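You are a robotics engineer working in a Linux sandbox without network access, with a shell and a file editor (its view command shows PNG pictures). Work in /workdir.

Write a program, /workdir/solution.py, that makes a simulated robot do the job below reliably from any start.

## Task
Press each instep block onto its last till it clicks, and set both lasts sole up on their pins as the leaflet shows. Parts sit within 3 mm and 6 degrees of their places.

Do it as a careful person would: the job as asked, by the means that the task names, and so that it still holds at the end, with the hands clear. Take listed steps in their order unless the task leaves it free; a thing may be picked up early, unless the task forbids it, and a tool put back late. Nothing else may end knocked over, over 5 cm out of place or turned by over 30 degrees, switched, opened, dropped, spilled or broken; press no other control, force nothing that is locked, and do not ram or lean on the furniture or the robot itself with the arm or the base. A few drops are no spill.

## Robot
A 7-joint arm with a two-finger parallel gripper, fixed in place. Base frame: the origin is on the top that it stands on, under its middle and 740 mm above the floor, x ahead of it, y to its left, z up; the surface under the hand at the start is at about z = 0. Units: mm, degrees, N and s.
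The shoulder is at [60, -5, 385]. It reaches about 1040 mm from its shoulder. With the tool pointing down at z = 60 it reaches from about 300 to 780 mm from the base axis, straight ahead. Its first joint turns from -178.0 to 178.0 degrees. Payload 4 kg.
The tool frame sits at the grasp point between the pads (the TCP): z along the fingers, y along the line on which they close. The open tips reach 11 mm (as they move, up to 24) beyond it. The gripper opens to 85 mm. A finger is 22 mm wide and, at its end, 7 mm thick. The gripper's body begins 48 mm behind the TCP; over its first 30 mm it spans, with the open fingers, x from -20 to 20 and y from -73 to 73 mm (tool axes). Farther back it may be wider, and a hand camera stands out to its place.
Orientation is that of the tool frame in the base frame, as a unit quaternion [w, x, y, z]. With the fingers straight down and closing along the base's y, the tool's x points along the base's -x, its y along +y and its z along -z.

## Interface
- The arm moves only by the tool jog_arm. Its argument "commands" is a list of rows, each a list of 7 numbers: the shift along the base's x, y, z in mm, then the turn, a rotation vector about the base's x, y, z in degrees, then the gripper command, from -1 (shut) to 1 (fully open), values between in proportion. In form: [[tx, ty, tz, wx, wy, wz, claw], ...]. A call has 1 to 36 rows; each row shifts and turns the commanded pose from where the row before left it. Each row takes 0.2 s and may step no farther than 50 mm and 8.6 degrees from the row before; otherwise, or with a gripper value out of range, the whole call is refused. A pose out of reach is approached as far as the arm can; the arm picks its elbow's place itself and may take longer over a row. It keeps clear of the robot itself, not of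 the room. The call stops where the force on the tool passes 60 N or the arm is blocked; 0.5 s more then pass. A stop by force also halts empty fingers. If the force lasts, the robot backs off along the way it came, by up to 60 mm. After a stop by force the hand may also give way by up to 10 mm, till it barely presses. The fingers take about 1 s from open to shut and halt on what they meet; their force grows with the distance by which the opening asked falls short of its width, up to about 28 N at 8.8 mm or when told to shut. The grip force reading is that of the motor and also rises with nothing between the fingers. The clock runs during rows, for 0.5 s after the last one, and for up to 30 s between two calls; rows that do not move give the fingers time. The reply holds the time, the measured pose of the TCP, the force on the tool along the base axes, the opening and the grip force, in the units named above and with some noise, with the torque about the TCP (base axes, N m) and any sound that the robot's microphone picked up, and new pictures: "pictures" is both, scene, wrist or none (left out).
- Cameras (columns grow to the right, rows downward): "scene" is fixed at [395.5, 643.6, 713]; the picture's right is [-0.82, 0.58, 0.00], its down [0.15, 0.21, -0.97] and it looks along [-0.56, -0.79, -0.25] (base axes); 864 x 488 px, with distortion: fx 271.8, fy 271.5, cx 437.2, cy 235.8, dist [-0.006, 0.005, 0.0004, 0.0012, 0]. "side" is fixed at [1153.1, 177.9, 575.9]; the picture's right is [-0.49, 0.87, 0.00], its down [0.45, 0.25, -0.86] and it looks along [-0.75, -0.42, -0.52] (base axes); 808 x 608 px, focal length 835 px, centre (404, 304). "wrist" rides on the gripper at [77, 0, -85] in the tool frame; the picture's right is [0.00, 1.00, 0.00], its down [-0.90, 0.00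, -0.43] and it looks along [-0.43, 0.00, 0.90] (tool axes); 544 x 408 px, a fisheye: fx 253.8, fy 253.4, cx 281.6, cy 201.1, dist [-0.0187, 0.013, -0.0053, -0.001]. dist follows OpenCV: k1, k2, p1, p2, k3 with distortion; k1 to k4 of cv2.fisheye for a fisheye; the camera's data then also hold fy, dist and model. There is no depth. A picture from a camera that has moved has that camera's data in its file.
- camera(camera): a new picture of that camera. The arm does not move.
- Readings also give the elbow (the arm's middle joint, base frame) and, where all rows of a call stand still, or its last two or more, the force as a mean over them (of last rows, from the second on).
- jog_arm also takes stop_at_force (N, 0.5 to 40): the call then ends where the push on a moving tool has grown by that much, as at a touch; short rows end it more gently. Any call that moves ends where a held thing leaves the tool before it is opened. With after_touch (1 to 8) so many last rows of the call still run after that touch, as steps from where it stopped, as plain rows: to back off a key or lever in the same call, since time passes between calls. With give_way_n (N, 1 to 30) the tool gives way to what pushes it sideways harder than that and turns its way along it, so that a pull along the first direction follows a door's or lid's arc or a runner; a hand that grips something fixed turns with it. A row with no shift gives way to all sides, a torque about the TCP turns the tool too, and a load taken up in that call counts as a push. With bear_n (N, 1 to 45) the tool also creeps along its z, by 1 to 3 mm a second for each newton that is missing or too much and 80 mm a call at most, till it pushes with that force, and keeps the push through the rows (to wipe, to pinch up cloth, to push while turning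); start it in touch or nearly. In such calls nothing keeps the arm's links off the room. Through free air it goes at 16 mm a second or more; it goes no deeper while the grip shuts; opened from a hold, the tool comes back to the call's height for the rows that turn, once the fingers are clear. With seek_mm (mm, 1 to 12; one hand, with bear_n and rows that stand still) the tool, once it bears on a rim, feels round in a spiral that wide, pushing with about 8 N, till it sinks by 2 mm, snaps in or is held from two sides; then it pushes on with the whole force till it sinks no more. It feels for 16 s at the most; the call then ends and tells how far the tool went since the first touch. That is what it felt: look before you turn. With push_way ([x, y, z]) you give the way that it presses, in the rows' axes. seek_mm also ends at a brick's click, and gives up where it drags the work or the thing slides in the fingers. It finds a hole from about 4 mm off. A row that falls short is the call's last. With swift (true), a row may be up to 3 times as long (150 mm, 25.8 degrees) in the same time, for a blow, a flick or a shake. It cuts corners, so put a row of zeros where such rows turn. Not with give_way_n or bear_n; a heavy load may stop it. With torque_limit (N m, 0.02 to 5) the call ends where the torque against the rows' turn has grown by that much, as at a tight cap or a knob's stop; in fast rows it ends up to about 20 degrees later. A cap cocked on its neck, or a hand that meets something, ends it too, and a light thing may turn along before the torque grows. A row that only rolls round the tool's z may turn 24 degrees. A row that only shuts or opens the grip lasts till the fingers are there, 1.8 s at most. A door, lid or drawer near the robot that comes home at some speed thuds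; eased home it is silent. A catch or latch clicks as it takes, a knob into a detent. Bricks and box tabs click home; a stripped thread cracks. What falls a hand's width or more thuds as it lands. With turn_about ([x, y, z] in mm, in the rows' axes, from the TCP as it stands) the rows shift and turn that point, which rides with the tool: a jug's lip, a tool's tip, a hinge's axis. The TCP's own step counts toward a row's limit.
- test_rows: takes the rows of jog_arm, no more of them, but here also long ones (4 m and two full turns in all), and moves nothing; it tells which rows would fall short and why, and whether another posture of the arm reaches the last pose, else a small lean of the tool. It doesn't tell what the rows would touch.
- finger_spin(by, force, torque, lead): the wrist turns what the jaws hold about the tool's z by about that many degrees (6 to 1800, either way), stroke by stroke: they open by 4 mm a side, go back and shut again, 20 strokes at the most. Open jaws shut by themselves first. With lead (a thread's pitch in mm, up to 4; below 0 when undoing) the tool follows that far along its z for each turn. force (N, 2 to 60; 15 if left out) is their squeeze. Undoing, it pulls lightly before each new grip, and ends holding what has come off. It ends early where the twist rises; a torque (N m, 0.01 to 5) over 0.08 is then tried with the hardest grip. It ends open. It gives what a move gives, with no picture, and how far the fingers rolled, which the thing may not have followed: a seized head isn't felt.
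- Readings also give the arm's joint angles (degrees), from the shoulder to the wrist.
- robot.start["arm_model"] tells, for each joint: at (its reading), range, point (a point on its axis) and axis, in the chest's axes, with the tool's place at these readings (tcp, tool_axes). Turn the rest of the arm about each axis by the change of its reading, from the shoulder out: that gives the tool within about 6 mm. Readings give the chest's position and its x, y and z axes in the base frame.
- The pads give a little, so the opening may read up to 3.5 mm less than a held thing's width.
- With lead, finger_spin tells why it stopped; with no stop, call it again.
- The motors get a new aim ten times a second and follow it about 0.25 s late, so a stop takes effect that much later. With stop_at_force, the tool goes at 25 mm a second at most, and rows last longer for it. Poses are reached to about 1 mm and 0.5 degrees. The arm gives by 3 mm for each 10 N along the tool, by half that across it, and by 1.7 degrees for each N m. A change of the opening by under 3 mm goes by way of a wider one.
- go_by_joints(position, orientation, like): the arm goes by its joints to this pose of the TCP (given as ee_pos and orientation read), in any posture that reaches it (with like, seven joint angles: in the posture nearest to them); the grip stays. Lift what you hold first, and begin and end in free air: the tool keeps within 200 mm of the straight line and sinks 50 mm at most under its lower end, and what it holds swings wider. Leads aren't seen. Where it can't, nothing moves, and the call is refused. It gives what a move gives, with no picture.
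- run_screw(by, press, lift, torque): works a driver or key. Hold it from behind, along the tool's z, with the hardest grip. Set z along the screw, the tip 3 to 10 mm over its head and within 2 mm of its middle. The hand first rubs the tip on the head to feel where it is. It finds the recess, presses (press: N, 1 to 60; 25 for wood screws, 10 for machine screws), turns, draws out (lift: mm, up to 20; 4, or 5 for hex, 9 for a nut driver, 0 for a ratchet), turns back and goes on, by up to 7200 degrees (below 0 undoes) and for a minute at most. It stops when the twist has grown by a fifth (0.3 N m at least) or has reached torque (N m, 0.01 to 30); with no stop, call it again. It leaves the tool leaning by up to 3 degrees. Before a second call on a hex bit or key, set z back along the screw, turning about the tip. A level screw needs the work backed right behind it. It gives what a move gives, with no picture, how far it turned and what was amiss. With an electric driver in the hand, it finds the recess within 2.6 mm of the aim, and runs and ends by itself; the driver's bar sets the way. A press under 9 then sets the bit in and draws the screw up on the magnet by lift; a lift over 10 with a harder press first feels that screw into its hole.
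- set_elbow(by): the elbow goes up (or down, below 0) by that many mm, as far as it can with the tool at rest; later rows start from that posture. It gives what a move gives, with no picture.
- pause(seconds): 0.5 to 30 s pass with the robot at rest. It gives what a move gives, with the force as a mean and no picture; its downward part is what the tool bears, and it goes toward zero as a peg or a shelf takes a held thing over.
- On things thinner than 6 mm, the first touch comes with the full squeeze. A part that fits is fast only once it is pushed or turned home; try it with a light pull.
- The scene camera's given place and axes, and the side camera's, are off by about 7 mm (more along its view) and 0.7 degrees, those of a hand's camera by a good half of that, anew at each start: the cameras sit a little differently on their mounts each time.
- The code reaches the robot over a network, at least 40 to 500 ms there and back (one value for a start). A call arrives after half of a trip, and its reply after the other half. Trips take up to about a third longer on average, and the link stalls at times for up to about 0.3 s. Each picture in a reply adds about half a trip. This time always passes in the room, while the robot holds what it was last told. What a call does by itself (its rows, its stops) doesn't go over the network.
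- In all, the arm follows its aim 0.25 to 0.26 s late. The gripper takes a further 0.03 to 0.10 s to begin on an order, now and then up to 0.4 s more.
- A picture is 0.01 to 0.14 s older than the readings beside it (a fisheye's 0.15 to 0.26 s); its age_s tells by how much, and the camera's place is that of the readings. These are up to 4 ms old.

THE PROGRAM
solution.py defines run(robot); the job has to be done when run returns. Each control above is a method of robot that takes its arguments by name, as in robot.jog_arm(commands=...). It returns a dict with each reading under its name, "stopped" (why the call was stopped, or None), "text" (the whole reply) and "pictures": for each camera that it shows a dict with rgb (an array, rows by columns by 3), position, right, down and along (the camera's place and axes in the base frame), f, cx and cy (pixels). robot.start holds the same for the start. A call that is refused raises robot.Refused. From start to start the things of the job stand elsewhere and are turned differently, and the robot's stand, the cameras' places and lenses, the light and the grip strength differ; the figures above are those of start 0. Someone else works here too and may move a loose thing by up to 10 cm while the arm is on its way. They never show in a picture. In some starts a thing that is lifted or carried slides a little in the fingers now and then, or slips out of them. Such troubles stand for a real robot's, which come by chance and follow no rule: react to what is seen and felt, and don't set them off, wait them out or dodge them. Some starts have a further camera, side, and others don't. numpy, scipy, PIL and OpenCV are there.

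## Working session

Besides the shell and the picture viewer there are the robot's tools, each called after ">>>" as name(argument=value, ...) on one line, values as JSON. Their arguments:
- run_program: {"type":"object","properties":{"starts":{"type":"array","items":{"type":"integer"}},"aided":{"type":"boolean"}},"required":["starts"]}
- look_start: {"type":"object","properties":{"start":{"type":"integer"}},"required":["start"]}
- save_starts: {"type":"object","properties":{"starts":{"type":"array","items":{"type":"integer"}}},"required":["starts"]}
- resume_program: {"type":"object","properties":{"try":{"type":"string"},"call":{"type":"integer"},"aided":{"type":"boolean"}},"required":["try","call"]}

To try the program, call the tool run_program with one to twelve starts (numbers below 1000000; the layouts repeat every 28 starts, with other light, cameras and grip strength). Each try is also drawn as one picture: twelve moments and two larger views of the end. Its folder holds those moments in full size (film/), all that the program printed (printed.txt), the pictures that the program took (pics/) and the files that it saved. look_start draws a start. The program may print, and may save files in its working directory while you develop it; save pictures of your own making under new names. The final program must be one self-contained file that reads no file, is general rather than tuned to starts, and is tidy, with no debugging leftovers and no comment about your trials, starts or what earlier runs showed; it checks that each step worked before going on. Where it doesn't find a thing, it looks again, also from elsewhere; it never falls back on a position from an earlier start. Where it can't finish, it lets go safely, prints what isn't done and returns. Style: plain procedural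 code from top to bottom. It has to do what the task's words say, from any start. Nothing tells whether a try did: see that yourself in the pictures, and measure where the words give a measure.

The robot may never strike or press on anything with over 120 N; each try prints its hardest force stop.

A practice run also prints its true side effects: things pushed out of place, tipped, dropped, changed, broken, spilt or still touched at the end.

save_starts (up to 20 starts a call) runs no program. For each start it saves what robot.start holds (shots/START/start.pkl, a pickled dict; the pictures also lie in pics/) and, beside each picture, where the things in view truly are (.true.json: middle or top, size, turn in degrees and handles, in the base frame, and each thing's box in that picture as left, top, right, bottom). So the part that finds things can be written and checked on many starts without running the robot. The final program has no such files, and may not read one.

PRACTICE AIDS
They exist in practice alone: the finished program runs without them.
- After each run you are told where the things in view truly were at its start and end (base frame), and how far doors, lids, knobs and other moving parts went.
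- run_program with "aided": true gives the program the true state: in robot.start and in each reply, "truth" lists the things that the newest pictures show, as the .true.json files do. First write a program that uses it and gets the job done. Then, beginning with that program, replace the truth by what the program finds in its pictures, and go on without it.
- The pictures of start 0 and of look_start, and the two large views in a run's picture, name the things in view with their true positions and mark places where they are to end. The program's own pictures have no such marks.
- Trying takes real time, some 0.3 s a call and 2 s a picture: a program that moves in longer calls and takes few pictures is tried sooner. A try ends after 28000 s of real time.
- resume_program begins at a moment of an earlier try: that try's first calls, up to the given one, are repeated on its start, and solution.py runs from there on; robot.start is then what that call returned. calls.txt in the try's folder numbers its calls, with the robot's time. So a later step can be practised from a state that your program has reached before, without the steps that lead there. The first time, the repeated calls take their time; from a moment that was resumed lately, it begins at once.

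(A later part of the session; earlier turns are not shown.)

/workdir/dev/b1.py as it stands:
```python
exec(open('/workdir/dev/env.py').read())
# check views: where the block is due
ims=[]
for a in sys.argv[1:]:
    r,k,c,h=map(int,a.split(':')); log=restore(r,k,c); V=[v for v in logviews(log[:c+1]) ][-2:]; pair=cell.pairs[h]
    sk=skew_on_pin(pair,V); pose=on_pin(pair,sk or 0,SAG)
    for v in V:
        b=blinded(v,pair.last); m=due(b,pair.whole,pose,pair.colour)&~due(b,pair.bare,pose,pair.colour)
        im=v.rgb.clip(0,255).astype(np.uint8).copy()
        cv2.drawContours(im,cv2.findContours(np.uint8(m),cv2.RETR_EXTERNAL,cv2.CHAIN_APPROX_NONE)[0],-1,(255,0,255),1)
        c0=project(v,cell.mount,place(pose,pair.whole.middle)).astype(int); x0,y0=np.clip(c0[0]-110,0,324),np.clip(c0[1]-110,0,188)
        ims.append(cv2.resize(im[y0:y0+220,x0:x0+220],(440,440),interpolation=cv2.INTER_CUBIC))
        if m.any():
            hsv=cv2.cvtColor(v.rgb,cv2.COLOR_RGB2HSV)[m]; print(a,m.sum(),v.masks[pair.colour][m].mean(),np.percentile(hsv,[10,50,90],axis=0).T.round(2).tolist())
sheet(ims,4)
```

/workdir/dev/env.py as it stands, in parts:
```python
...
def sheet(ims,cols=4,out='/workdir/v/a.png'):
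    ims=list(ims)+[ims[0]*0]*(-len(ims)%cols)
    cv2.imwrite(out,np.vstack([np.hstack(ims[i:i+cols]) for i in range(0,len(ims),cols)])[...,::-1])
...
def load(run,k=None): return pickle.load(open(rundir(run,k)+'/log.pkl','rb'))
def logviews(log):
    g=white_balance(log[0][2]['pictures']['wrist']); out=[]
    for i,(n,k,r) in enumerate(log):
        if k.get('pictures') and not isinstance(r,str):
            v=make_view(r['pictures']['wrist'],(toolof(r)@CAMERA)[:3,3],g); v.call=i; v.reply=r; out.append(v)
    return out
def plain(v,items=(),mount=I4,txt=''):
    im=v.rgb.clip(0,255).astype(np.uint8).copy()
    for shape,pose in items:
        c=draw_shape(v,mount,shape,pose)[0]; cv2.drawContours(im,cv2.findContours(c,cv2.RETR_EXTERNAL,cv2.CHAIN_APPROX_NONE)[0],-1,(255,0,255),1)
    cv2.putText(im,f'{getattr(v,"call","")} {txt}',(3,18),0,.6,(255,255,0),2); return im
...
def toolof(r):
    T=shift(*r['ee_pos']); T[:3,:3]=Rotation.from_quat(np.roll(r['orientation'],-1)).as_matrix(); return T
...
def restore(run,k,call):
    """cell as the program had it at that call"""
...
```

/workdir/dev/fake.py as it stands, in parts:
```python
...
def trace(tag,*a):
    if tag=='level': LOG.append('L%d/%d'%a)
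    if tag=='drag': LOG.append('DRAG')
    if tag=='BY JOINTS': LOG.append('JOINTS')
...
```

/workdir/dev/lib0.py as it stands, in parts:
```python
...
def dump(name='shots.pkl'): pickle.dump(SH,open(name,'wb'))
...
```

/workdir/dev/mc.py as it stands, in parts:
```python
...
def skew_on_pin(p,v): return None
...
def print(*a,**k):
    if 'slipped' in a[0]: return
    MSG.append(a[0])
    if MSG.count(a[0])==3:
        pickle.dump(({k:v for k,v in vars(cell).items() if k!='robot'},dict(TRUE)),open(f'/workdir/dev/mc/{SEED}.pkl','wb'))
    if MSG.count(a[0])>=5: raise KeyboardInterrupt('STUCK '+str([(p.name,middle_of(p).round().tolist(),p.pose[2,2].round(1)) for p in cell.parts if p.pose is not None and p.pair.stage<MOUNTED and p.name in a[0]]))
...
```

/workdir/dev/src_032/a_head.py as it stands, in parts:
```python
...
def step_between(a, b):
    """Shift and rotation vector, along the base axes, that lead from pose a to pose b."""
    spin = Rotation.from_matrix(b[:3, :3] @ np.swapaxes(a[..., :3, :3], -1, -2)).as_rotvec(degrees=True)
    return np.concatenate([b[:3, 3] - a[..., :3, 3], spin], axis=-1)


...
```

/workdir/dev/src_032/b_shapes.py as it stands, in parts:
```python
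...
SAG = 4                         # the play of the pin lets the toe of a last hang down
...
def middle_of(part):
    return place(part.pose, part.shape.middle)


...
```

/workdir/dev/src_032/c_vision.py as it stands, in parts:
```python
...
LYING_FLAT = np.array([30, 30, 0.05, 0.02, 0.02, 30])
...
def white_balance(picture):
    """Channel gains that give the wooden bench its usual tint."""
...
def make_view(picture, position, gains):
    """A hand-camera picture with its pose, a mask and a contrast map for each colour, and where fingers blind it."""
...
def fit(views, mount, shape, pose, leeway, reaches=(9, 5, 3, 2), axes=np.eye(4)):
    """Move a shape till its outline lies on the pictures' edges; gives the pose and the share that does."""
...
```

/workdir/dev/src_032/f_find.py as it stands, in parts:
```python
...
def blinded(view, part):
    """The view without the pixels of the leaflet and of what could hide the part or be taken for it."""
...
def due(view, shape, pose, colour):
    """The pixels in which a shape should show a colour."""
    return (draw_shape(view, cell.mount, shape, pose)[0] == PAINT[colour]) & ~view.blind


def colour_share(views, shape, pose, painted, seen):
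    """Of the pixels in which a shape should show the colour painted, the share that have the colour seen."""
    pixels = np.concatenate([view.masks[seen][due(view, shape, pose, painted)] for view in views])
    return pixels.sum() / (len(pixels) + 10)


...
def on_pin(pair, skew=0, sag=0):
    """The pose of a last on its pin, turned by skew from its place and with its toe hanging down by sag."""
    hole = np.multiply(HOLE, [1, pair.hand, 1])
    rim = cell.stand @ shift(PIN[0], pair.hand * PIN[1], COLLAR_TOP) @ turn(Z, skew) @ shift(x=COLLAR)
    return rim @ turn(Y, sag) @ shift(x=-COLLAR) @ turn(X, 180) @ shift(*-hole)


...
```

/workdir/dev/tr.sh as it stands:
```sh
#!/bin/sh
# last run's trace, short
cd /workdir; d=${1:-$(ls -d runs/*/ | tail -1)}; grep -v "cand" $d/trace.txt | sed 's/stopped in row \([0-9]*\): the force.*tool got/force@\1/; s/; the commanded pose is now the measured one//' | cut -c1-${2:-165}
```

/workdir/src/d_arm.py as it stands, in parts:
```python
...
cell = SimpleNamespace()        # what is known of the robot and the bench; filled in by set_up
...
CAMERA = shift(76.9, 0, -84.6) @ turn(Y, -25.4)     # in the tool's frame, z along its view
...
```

View /workdir/v/a.png

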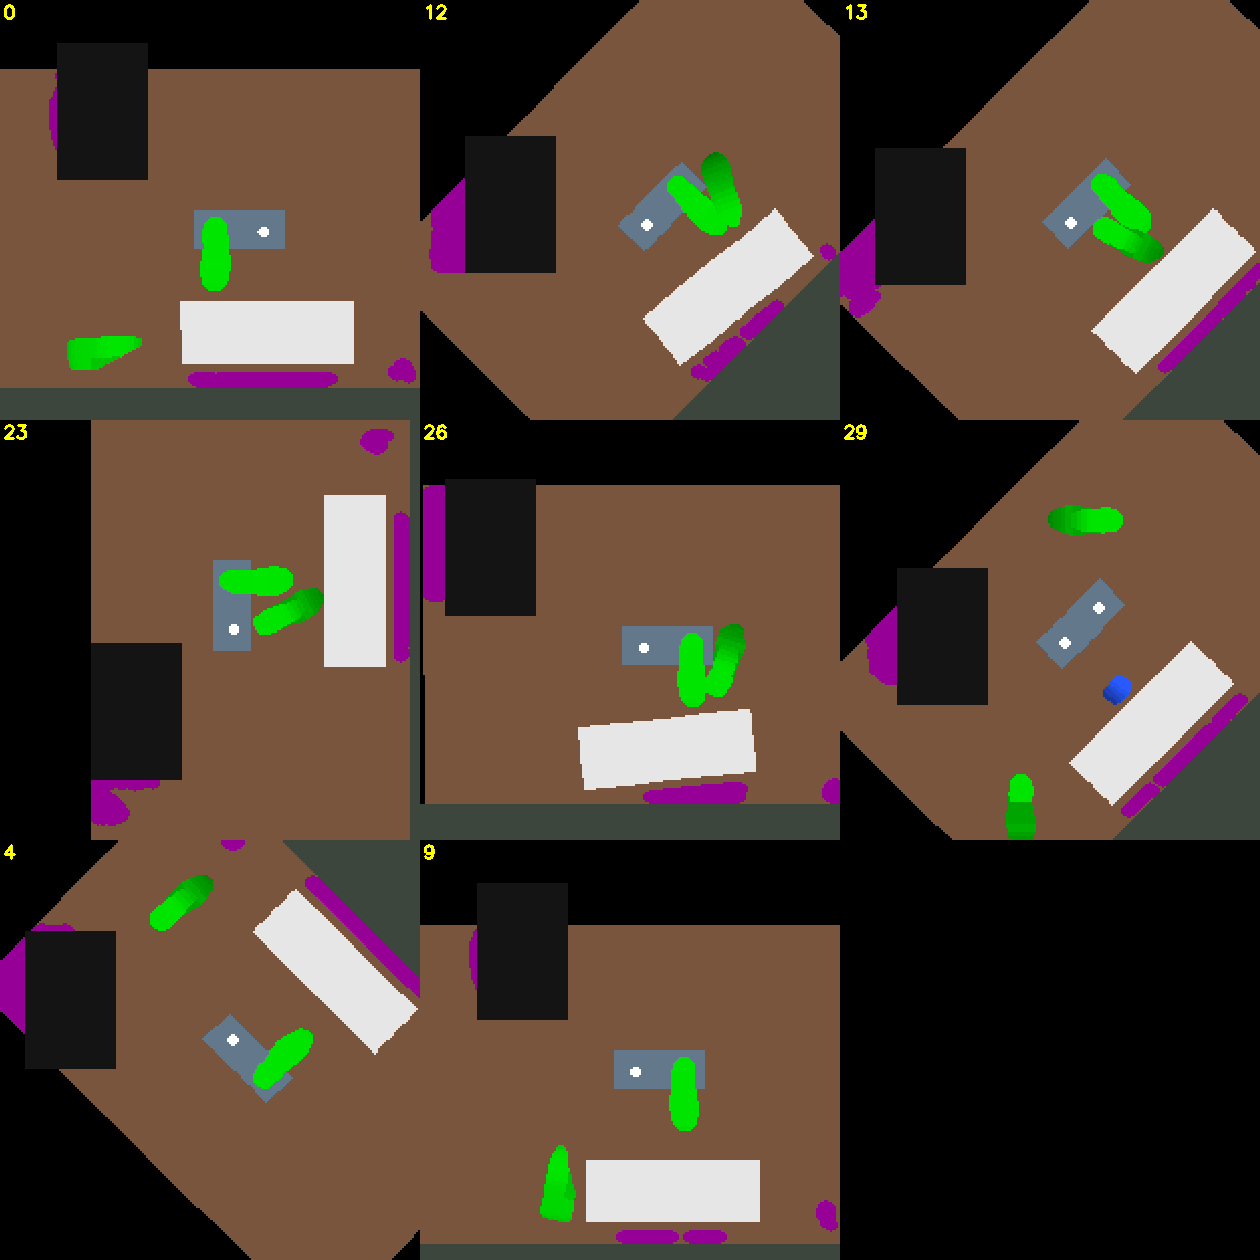

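```bash
cd /workdir && free -m | head -2; du -sh runs; df -h . | tail -1; python - <<'E'
import pickle
for k,n in ((20,350),(25,470)):
    f=f'/workdir/runs/033_start{k}/log.pkl'; log=pickle.load(open(f,'rb'))
    if k==25:
        pickle.dump(log[:1]+[(a,{},r) if i<1400 or 1900<i<2770 else (a,b,r) for i,(a,b,r) in enumerate([(a,b,({kk:vv for kk,vv in r.items() if kk!='pictures'} if (not isinstance(r,str) and (i<1400 or 1900<i<2770) and i>n) else r)) for i,(a,b,r) in enumerate(log)])][1:] ,open('/tmp/l25.pkl','wb'))
    pickle.dump(log[:n],open(f,'wb')); del log
E
python dev/b1.py 33:20:212:0 33:25:399:0 33:21:195:1 33:22:167:1
```

```text
               total        used        free      shared  buff/cache   available
Mem:            3987         271        3808          13          63        3715
4.4G	runs
/dev/vda        252G  6.4G   75G   8% /
  212 check left last 0.91 [436. 313.  87.] err [ 1.  -0.2  0.2] yaw -179.5 tilt 176.7/176 0.47 [ 0.85 -1.2   0.5   0.7  -0.04  0.  ]
33:20:212:0 460 0.12608695652173912 [[28.63, 36.2, 38.06], [0.56, 0.82, 0.85], [84.48, 120.38, 133.06]]
  399 check left last 0.90 [ 464. -213.   87.] err [-0.9 -0.1 -0. ] yaw 179.7 tilt 176.3/176 0.64 [-0.67  0.81  0.24 -0.38  0.46  0.03]
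33:25:399:0 409 0.1687041564792176 [[30.47, 35.43, 39.4], [0.57, 0.78, 0.84], [96.16, 135.95, 147.0]]
  195 check right last 0.94 [537.  95.  87.] err [1.3 1.6 0.2] yaw 179.9 tilt 176.5/176 -0.16 [ 0.04  1.62  0.42 -0.25 -0.39 -0.01]
33:21:195:1 472 0.6822033898305084 [[199.52, 224.05, 226.83], [0.22, 0.57, 0.67], [55.24, 64.62, 98.63]]
  167 check right last 0.93 [ 325. -117.   87.] err [ 0.2 -0.3 -0.2] yaw 179.3 tilt 176.6/176 0.18 [ 0.13  1.45  0.09 -0.26 -0.62 -0.02]
33:22:167:1 485 0.7134020618556701 [[207.61, 224.14, 228.73], [0.25, 0.59, 0.69], [47.85, 58.14, 72.67]]
```

View /workdir/v/a.png

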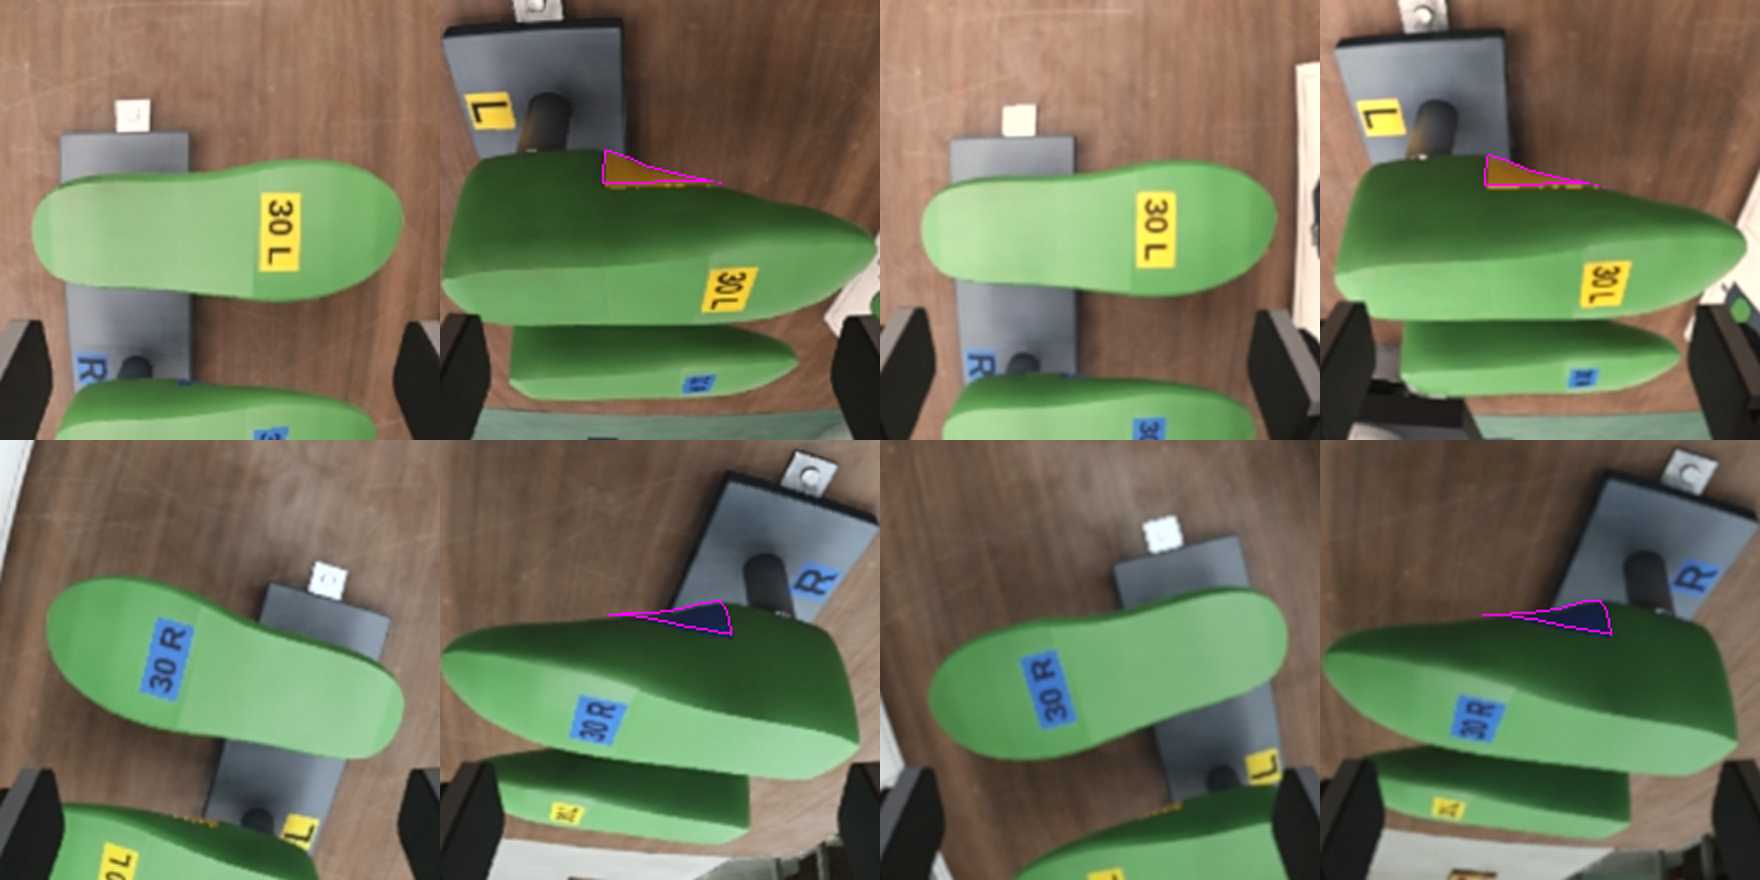

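```bash
cd /workdir && grep -h "heard" runs/0[23]*/trace.txt | sed 's/.*\(\[.*\]\).*/\1/' | sort | uniq -c; grep -h " block \(yellow\|blue\) " runs/03[013]*/trace.txt | awk '{k=$3" stage"$4; b=($6<0.2)?"lo":($6<0.6?"mid":"hi"); if($5>200) c[k" "b]++} END{for(x in c) print x, c[x]}' | sort
cat > dev/b2.py <<'E'
exec(open('/workdir/dev/env.py').read())
import re
TRACE=open('/dev/null','w')
for d in sorted(glob.glob('/workdir/runs/03[013]_start*')):
    r,k=map(int,re.findall(r'(\d+)_start(\d+)',d)[0]); L=[l.split() for l in open(d+'/trace.txt') if re.match(r'\s*\d+ block (yellow|blue) ',l)]
    L=[l for l in L if int(l[4])>200 and (l[3] in '03' or float(l[5])<.8) and int(l[0])<(350 if (r,k)==(33,20) else 470 if (r,k)==(33,25) else 9999)]
    for l in L:
        c=int(l[0]); 
        try: log=restore(r,k,c+1)
        except Exception: log=restore(r,k,c)
        pair=cell.pairs[l[2]=='blue']; V=logviews(log[:1]+[x for x in log[1:c+1] if x[1].get('pictures')][-2:]); cell.held=None
        pose=pair.last.pose; out=[]
        if l[3]=='3': pose=on_pin(pair,skew_on_pin(pair,V) or 0,SAG)
        B=[blinded(v,pair.last) for v in V]; M=[due(b,pair.whole,pose,pair.colour)&~due(b,pair.bare,pose,pair.colour) for b in B]
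        sh=lambda n: np.concatenate([b.masks[n][m] for b,m in zip(B,M)]).mean()
        bg=np.concatenate([(b.masks['wood']|b.masks['slate']|b.masks['green'])[m] for b,m in zip(B,M)]).mean()
        print(r,k,c,l[2],l[3],sum(m.sum() for m in M),'own %.2f wood %.2f slate %.2f green %.2f bg %.2f'%(sh(pair.colour),sh('wood'),sh('slate'),sh('green'),bg),flush=True); del log
E
python dev/b2.py 2>&1 | sort -k4,5 -s | awk '{print}' | head -130
```

```text
      9 ['heard: pop']
     74 ['heard: snap']
     17 ['heard: thud']
blue stage0 hi 1
blue stage0 lo 14
blue stage1 hi 130
blue stage3 hi 16
blue stage3 mid 8
yellow stage0 hi 62
yellow stage0 lo 5
yellow stage1 hi 102
yellow stage3 hi 21
yellow stage3 lo 2
yellow stage3 mid 1
30 10 111 blue 0 3304 own 0.00 wood 0.00 slate 0.02 green 0.93 bg 0.96
30 14 530 blue 0 432 own 0.84 wood 0.00 slate 0.12 green 0.00 bg 0.12
30 7 89 blue 0 3568 own 0.00 wood 0.00 slate 0.04 green 0.91 bg 0.95
30 8 100 blue 0 2015 own 0.00 wood 0.00 slate 0.04 green 0.93 bg 0.96
31 15 100 blue 0 3658 own 0.00 wood 0.01 slate 0.01 green 0.95 bg 0.96
31 18 314 blue 0 636 own 0.00 wood 0.00 slate 0.02 green 0.94 bg 0.95
31 18 330 blue 0 740 own 0.00 wood 0.71 slate 0.00 green 0.07 bg 0.78
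31 18 352 blue 0 3105 own 0.00 wood 0.00 slate 0.03 green 0.95 bg 0.98
31 19 498 blue 0 2739 own 0.00 wood 0.00 slate 0.03 green 0.94 bg 0.96
31 19 655 blue 0 2881 own 0.00 wood 0.00 slate 0.02 green 0.95 bg 0.97
31 3 122 blue 0 2235 own 0.00 wood 0.00 slate 0.04 green 0.92 bg 0.96
33 24 168 blue 0 1394 own 0.00 wood 0.00 slate 0.01 green 0.97 bg 0.98
33 25 107 blue 0 4156 own 0.00 wood 0.00 slate 0.00 green 0.94 bg 0.95
33 25 288 blue 0 572 own 0.00 wood 0.00 slate 0.00 green 0.97 bg 0.97
33 26 104 blue 0 4058 own 0.00 wood 0.00 slate 0.04 green 0.93 bg 0.97
33 25 352 blue 1 1616 own 0.68 wood 0.00 slate 0.21 green 0.00 bg 0.22
30 10 344 blue 3 443 own 0.77 wood 0.01 slate 0.15 green 0.00 bg 0.16
30 10 367 blue 3 435 own 0.74 wood 0.03 slate 0.14 green 0.00 bg 0.18
30 11 232 blue 3 426 own 0.69 wood 0.02 slate 0.24 green 0.00 bg 0.27
30 12 187 blue 3 484 own 0.65 wood 0.06 slate 0.18 green 0.00 bg 0.24
30 13 259 blue 3 460 own 0.80 wood 0.00 slate 0.12 green 0.00 bg 0.12
30 7 387 blue 3 398 own 0.67 wood 0.04 slate 0.25 green 0.00 bg 0.29
30 8 533 blue 3 263 own 0.54 wood 0.13 slate 0.13 green 0.00 bg 0.26
30 9 236 blue 3 438 own 0.60 wood 0.11 slate 0.17 green 0.00 bg 0.28
31 14 504 blue 3 237 own 0.32 wood 0.18 slate 0.30 green 0.00 bg 0.48
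31 15 244 blue 3 209 own 0.53 wood 0.11 slate 0.18 green 0.00 bg 0.28
31 16 280 blue 3 459 own 0.75 wood 0.02 slate 0.15 green 0.00 bg 0.17
31 17 173 blue 3 427 own 0.74 wood 0.00 slate 0.22 green 0.00 bg 0.22
31 18 449 blue 3 458 own 0.69 wood 0.06 slate 0.17 green 0.00 bg 0.23
31 19 784 blue 3 210 own 0.58 wood 0.04 slate 0.20 green 0.00 bg 0.25
31 3 349 blue 3 540 own 0.66 wood 0.05 slate 0.22 green 0.00 bg 0.26
31 4 241 blue 3 355 own 0.55 wood 0.07 slate 0.14 green 0.00 bg 0.21
33 18 488 blue 3 471 own 0.73 wood 0.03 slate 0.17 green 0.00 bg 0.20
33 21 195 blue 3 472 own 0.68 wood 0.06 slate 0.18 green 0.00 bg 0.24
33 22 167 blue 3 485 own 0.71 wood 0.04 slate 0.15 green 0.00 bg 0.19
33 23 506 blue 3 391 own 0.60 wood 0.00 slate 0.34 green 0.00 bg 0.34
33 24 255 blue 3 426 own 0.71 wood 0.04 slate 0.16 green 0.00 bg 0.20
33 27 310 blue 3 404 own 0.73 wood 0.01 slate 0.21 green 0.00 bg 0.22
30 14 54 yellow 0 3169 own 0.00 wood 0.01 slate 0.03 green 0.91 bg 0.94
30 14 260 yellow 0 1707 own 0.97 wood 0.00 slate 0.00 green 0.01 bg 0.01
31 18 132 yellow 0 2201 own 0.98 wood 0.00 slate 0.00 green 0.00 bg 0.00
31 18 139 yellow 0 3520 own 0.98 wood 0.00 slate 0.00 green 0.00 bg 0.00
31 18 156 yellow 0 1626 own 0.98 wood 0.00 slate 0.00 green 0.00 bg 0.00
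31 18 162 yellow 0 3240 own 0.99 wood 0.00 slate 0.00 green 0.00 bg 0.00
31 18 170 yellow 0 4020 own 0.98 wood 0.00 slate 0.00 green 0.00 bg 0.00
31 18 179 yellow 0 4308 own 0.98 wood 0.00 slate 0.00 green 0.00 bg 0.00
31 18 186 yellow 0 3157 own 0.99 wood 0.00 slate 0.00 green 0.00 bg 0.00
31 18 196 yellow 0 3239 own 0.99 wood 0.00 slate 0.00 green 0.00 bg 0.00
31 18 203 yellow 0 4021 own 0.97 wood 0.00 slate 0.00 green 0.00 bg 0.00
31 18 213 yellow 0 4309 own 0.97 wood 0.00 slate 0.00 green 0.01 bg 0.01
31 18 220 yellow 0 3156 own 0.99 wood 0.00 slate 0.00 green 0.00 bg 0.00
31 18 230 yellow 0 3218 own 0.99 wood 0.00 slate 0.00 green 0.00 bg 0.00
31 18 237 yellow 0 4018 own 0.98 wood 0.00 slate 0.00 green 0.00 bg 0.00
31 18 247 yellow 0 4308 own 0.97 wood 0.00 slate 0.00 green 0.00 bg 0.00
31 18 254 yellow 0 3159 own 0.99 wood 0.00 slate 0.00 green 0.00 bg 0.00
31 18 264 yellow 0 3236 own 0.99 wood 0.00 slate 0.00 green 0.00 bg 0.00
31 18 271 yellow 0 4030 own 0.98 wood 0.00 slate 0.00 green 0.00 bg 0.00
31 18 281 yellow 0 4284 own 0.98 wood 0.00 slate 0.00 green 0.00 bg 0.00
31 18 288 yellow 0 3151 own 0.99 wood 0.00 slate 0.00 green 0.00 bg 0.00
31 19 175 yellow 0 3271 own 0.00 wood 0.01 slate 0.01 green 0.93 bg 0.95
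31 19 193 yellow 0 3353 own 0.00 wood 0.00 slate 0.02 green 0.95 bg 0.97
31 4 67 yellow 0 3330 own 0.00 wood 0.01 slate 0.01 green 0.92 bg 0.94
33 23 160 yellow 0 2651 own 0.00 wood 0.03 slate 0.03 green 0.85 bg 0.91
33 26 193 yellow 0 2505 own 0.98 wood 0.00 slate 0.00 green 0.00 bg 0.00
30 10 374 yellow 3 359 own 0.86 wood 0.03 slate 0.00 green 0.00 bg 0.03
30 11 198 yellow 3 453 own 0.74 wood 0.08 slate 0.02 green 0.00 bg 0.11
30 11 222 yellow 3 462 own 0.81 wood 0.01 slate 0.00 green 0.00 bg 0.01
30 12 178 yellow 3 391 own 0.52 wood 0.12 slate 0.00 green 0.00 bg 0.12
30 13 250 yellow 3 380 own 0.85 wood 0.01 slate 0.00 green 0.00 bg 0.01
30 7 393 yellow 3 225 own 0.60 wood 0.01 slate 0.00 green 0.00 bg 0.01
30 8 540 yellow 3 270 own 0.60 wood 0.06 slate 0.00 green 0.00 bg 0.06
30 9 227 yellow 3 443 own 0.85 wood 0.00 slate 0.00 green 0.00 bg 0.00
31 14 493 yellow 3 206 own 0.89 wood 0.00 slate 0.00 green 0.00 bg 0.00
31 15 236 yellow 3 227 own 0.89 wood 0.00 slate 0.00 green 0.01 bg 0.01
31 16 258 yellow 3 405 own 0.97 wood 0.00 slate 0.00 green 0.00 bg 0.00
31 16 286 yellow 3 375 own 0.91 wood 0.02 slate 0.00 green 0.00 bg 0.03
31 17 163 yellow 3 466 own 0.94 wood 0.00 slate 0.00 green 0.00 bg 0.00
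31 19 776 yellow 3 208 own 0.96 wood 0.00 slate 0.00 green 0.00 bg 0.00
31 3 339 yellow 3 417 own 0.82 wood 0.00 slate 0.00 green 0.00 bg 0.00
31 4 250 yellow 3 450 own 0.78 wood 0.05 slate 0.04 green 0.00 bg 0.09
33 18 494 yellow 3 388 own 0.73 wood 0.02 slate 0.00 green 0.00 bg 0.03
33 20 212 yellow 3 460 own 0.13 wood 0.08 slate 0.00 green 0.00 bg 0.08
33 21 187 yellow 3 314 own 0.61 wood 0.17 slate 0.00 green 0.00 bg 0.17
33 22 158 yellow 3 403 own 0.78 wood 0.00 slate 0.00 green 0.00 bg 0.00
33 23 496 yellow 3 454 own 0.84 wood 0.03 slate 0.00 green 0.00 bg 0.03
33 24 246 yellow 3 353 own 0.82 wood 0.00 slate 0.00 green 0.00 bg 0.00
33 25 399 yellow 3 408 own 0.17 wood 0.06 slate 0.01 green 0.00 bg 0.07
33 27 316 yellow 3 435 own 0.80 wood 0.05 slate 0.01 green 0.00 bg 0.05
```

```bash
cd /workdir && sh dev/tr.sh runs/033_start25 | awk '$1+0>1380 || /join: the (yellow block is|left)/' | grep -v "not found\|STEP" | head -50 | cut -c1-160; cat > dev/b3.py <<'E'
exec(open('/workdir/dev/env.py').read())
L=pickle.load(open('/tmp/l25.pkl','rb'))
def load(r,k=None): return L
restore(33,25,2780); pair=cell.pairs[0]; print([(p.name,None if p.pose is None else middle_of(p).round(),p.astray) for p in cell.parts])
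g=white_balance(pickle.load(open('runs/033_start25/log.pkl','rb'))[0][2]['pictures']['wrist']); r=L[2780][2]; v=make_view(r['pictures']['wrist'],(toolof(r)@CAMERA)[:3,3],g)
b=blinded(v,pair.last); pose,s=fit([b],cell.mount,pair.bare,pair.last.pose,LYING_FLAT,(16,8,4,2,2)); print(s,step_between(pair.last.pose,pose),colour_share([b],pair.bare,pose,'green','green'))
sheet([plain(v,[(pair.bare,pose)],cell.mount)],1)
E
python dev/b3.py
```

```text
  1578 turn left last (0.39, 0, 0.92) (0, 0.52, -0.85) 0
  1578 turn left last (0.39, 0, 0.92) (0, -0.52, -0.85) 0
  1578 turn left last (0.39, 0, 0.92) (0.33, 0.52, 0.79) 306
  1583 track left last 0.97 [ 464. -213.   86.] err [-0.6  0.  -0.4] yaw 179.4 tilt 176.8/176
  1587 gap 57.4
  1588 level 21 159.56
  1590 grip left last 0.83 [570.  11.  61.] err [ 0.8 -0.2  0.3] yaw -167.4 tilt 140.9/141 [-0.74  1.31  0.37 -0.42  0.59  0.92] 1 True
  1593 -- jog_arm force@6 [] 56.1
  1593 touch -0.05
  1605 block yellow 0 1617 0.97
  1605 turn left last (0, 0.97, 0.23) (0, 0.52, -0.85) 222
  1611 track left last 0.90 [565. -18.  27.] err [ 0.2 -0.3 -0.2] yaw 169.7 tilt 102.2/104
  1615 gap 69.3
  1616 level 15 88.36
  1618 grip left last 0.82 [570.   9.  81.] err [-0.  -0.1 -0. ] yaw 0.9 tilt 32.3/33 [ 0.13 -0.71 -0.04  0.88  0.2   0.07] 1 True
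  1622 -- jog_arm force@6 [] 69.3
  1622 touch -0.49
  1651 block yellow 0 818 0.95
  1651 turn yellow block (-1, 0, 0) (-0.6, 0, -0.8) 0
  1651 turn yellow block (-1, 0, 0) (0.82, 0, -0.57) 0
  1651 turn yellow block (-1, 0, 0) (0, 0.7, -0.7) 0
  1651 turn yellow block (-1, 0, 0) (0, -0.7, -0.7) 0
  1651 drag yellow block [ 0. -0. -1.] [114.91  96.42]
  1655 track yellow block 0.00 [ 528. -290.   29.] err [ -42.9 -292.4  -24.5] yaw -179.2 tilt 79.6/0
join: the yellow block is no longer where it was
  1670 track left last 0.70 [564.   0.  35.] err [-0.5  0.   0.3] yaw -0.4 tilt 0.0/0
join: the left last is no longer where it was
  1695 block yellow 0 823 0.95
  1700 track left last 0.74 [564.   0.  35.] err [-0.5  0.2  0.3] yaw -0.4 tilt 0.0/0
join: the left last is no longer where it was
  1725 block yellow 0 818 0.95
  1730 track left last 0.76 [564.   0.  35.] err [-0.5  0.1  0.3] yaw -0.4 tilt 0.0/0
join: the left last is no longer where it was
  1755 block yellow 0 829 0.96
  1760 track left last 0.73 [564.   0.  35.] err [-0.3  0.   0.3] yaw -0.4 tilt 0.0/0
join: the left last is no longer where it was
  1785 block yellow 0 830 0.95
  1790 track left last 0.74 [564.  -0.  35.] err [-0.3 -0.   0.3] yaw -0.4 tilt 0.0/0
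join: the left last is no longer where it was
  1815 block yellow 0 825 0.95
  1820 track left last 0.78 [564.   0.  35.] err [-0.4  0.3  0.3] yaw -0.4 tilt 0.0/0
join: the left last is no longer where it was
  1845 block yellow 0 826 0.96
  1850 track left last 0.73 [564.   0.  35.] err [-0.1  0.4  0.3] yaw -0.4 tilt 0.0/0
join: the left last is no longer where it was
  1875 block yellow 0 818 0.95
  1880 track left last 0.74 [564.   0.  35.] err [-0.2  0.2  0.3] yaw -0.4 tilt 0.0/0
join: the left last is no longer where it was
  1905 block yellow 0 824 0.96
  1910 track left last 0.74 [564.  -0.  35.] err [-0.4 -0.1  0.3] yaw -0.4 tilt 0.0/0
[('left last', array([565.,   1.,  35.]), False), ('yellow block', array([595.,  16.,  17.]), False), ('right last', array([ 346., -212.,   90.]), False), ('blue block', None, True)]
0.7217741935483871 [-0.9  -0.7   0.   -0.   -0.   -0.12] 0.5196751155300378
```

View /workdir/v/a.png

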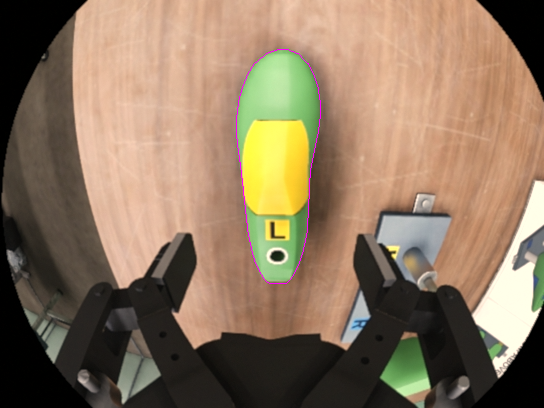

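```bash
cd /workdir && cat > dev/b4.py <<'E'
exec(open('/workdir/dev/env.py').read())
import re
W={'block':[],'last':[]}
for d in sorted(glob.glob('/workdir/runs/03[013]_start*')):
    log=pickle.load(open(d+'/log.pkl','rb')); S,_=pickle.load(open(d+'/states.pkl','rb'))
    for l in open(d+'/trace.txt'):
        m=re.match(r'\s*(\d+) gap ',l)
        if m and int(m[1])+2<len(log):
            c=int(m[1])+1; r=log[c][2]; h=S[c]['held'] if c in S else None
            if h and r['finger_gap']>35: W[h.split()[-1]].append(r['ft_force'][2])
    del log
for k,v in W.items(): print(k,len(v),np.percentile(v,[0,1,5,50,95,99,100]))
log=load(33,26); print([(i,log[i][2]['ft_force'],log[i][2]['finger_gap']) for i in range(205,210)])
E
python dev/b4.py; cat dev/ed.py; cat dev/fake.py
```

```text
block 113 [-1.7 -1.5 -1.2 -0.4  0.5  0.9  1.4]
last 219 [-6.1  -4.28 -3.8  -2.9  -1.67  2.29  3.4 ]
[(205, [0.4, -0.4, 0.3], 84.7), (206, [-0.6, 0.1, -0.1], 84.7), (207, [0.2, -0.3, 0.4], 84.7), (208, [0.9, 1.0, 0.2], 47.2), (209, [0.5, 0.3, -2.3], 47.2)]
import glob
def sub(old,new):
    hit=[p for p in glob.glob('/workdir/src/*.py') if old in open(p).read()]; assert len(hit)==1,(old,hit)
    s=open(hit[0]).read(); assert s.count(old)==1,(old,s.count(old)); open(hit[0],'w').write(s.replace(old,new))
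def cut(a,b,new):
    hit=[p for p in glob.glob('/workdir/src/*.py') if a in open(p).read()]; assert len(hit)==1,(a,hit)
    s=open(hit[0]).read(); i=s.index(a); j=s.index(b,i+1) if b else len(s); open(hit[0],'w').write(s[:i]+new+s[j:])
exec(open('/workdir/dev/env.py').read())
class Fake:
    class Refused(Exception): pass
    def __init__(s,r): s.q=np.array(r['joint angles'],float); s.n=0; s.gj=0; s.top=0; s.off=0; s.carry=0; s.minm=99; s.r=s.reply()
    def reply(s,claw=1):
        T=joint_frames(s.q)[7]; s.minm=min(s.minm,(cell.swing-abs(s.q-cell.middle)).min())
        return {'ee_pos':T[:3,3],'orientation':np.roll(Rotation.from_matrix(T[:3,:3]).as_quat(),1),'joint angles':s.q,'finger_gap':55,'stopped':None,'text':'','ft_force':0,'wrist_torque':0}
    def jog_arm(s,commands,**k):
        T=joint_frames(s.q)[7]; P=[]; s.n+=1
        for row in commands:
            assert norm(row[:3])<=50 and norm(row[3:6])<=8.6
            T=shift(*T[:3,3])@nudge(row[:6])@shift(*-T[:3,3])@T; P.append(T)
        if cell.held: p=np.array(P)[:,:3,3]; s.carry+=norm(np.diff(p,axis=0)).sum(); s.off+=(norm(np.diff(p,axis=0))*~read_map(bench_map()[0],p[1:])).sum()
        s.q=follow(s.q[None],P)[-1,0]; return s.reply()
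    def go_by_joints(s,position,orientation,like):
        if cell.held:
            p=joint_frames(joint_line([s.q,np.array(like)],3))[:,7,:3,3]; s.top=max(s.top,p[:,2].max()); s.carry+=norm(np.diff(p,axis=0)).sum()
            s.off+=(norm(np.diff(p,axis=0))*~read_map(bench_map()[0],p[1:])).sum()
        s.q=np.array(like); s.n+=1; s.gj+=1; return s.reply()
LOG=[]
def trace(tag,*a):
    if tag=='level': LOG.append('L%d/%d'%a)
    if tag=='drag': LOG.append('DRAG')
    if tag=='BY JOINTS': LOG.append('JOINTS')
def look(): return None
def track(part,view): pass
def measure_grip(view,*a): return True
def grip_has_held(view,*a): return True
def check_block(p,v): return True
def search(part):
    LOG.append('search'); part.astray=False
    if -0.85<part.pose[Z,Z]<-0.7: part.pose=shift(*middle_of(part)[:2])@turn(Z,bearing(part.pose[:,X]))@resting(part.shape,part.rests[1])
    if 0.5<part.pose[Z,Z]<0.99: part.pose=shift(*middle_of(part)[:2])@turn(Z,bearing(part.pose[:,X]))@resting(part.shape,part.rests[0])
def check(pair): look_at(on_pin(pair)[:3,3],230); pair.stage=DONE
def feel_down(depth,force):
    jog([shift(z=-{(18,4):6,(16,12):12,(36,7):33,(20,8):14}.get((depth,force),20))@tool_pose()])
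    if depth==16: p=cell.pair; p.stage,p.last.shape,p.block.pose,p.block.astray,cell.held=JOINED,p.whole,None,True,None
    return True
_re=rearrange
def rearrange(part,n): LOG.append('move '+part.name[:-4]+'r%d'%norm(middle_of(part)[:2]-[60,0])); _re(part,n)
_co=close_on
def close_on(part,grip):
    if grip[Z,Z]>0.5: LOG.append('%d'%np.degrees(np.arctan2(grip[X,Z],-grip[Z,Z])))
    _co(part,grip)
_mv=move_as_it_lies
def move_as_it_lies(part,*a):
    m=part.pair.stage>=MOUNTED; r=_mv(part,*a)
    if m and r: LOG.append('UNMOUNT')
    return r
def survey(): pass
def setup(k):
    vars(cell).update(pickle.load(open(f'/workdir/dev/cell{k}.pkl','rb'))); cell.robot=F=Fake(cell.reading); cell.reading=F.r; LOG.clear()
    old=cell.parts; cell.pairs=[make_pair("left", 1, "yellow"), make_pair("right", -1, "blue")]; cell.parts=[part for pair in cell.pairs for part in (pair.last, pair.block)]
    for a,b in zip(cell.parts,old): a.pose,a.astray=b.pose,False
    cell.pair=cell.pairs[0]
    return F
set_up=lambda r:None
if __name__=='__main__':
  for k in map(int,sys.argv[1:]):
    F=setup(k); t=time.time(); run(F)
    print(k,' '.join(LOG),'calls',F.n,'gj',F.gj,'top %d carry %d off %d margin %d  %.0fs'%(F.top,F.carry,F.off,F.minm,time.time()-t),flush=True)
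```

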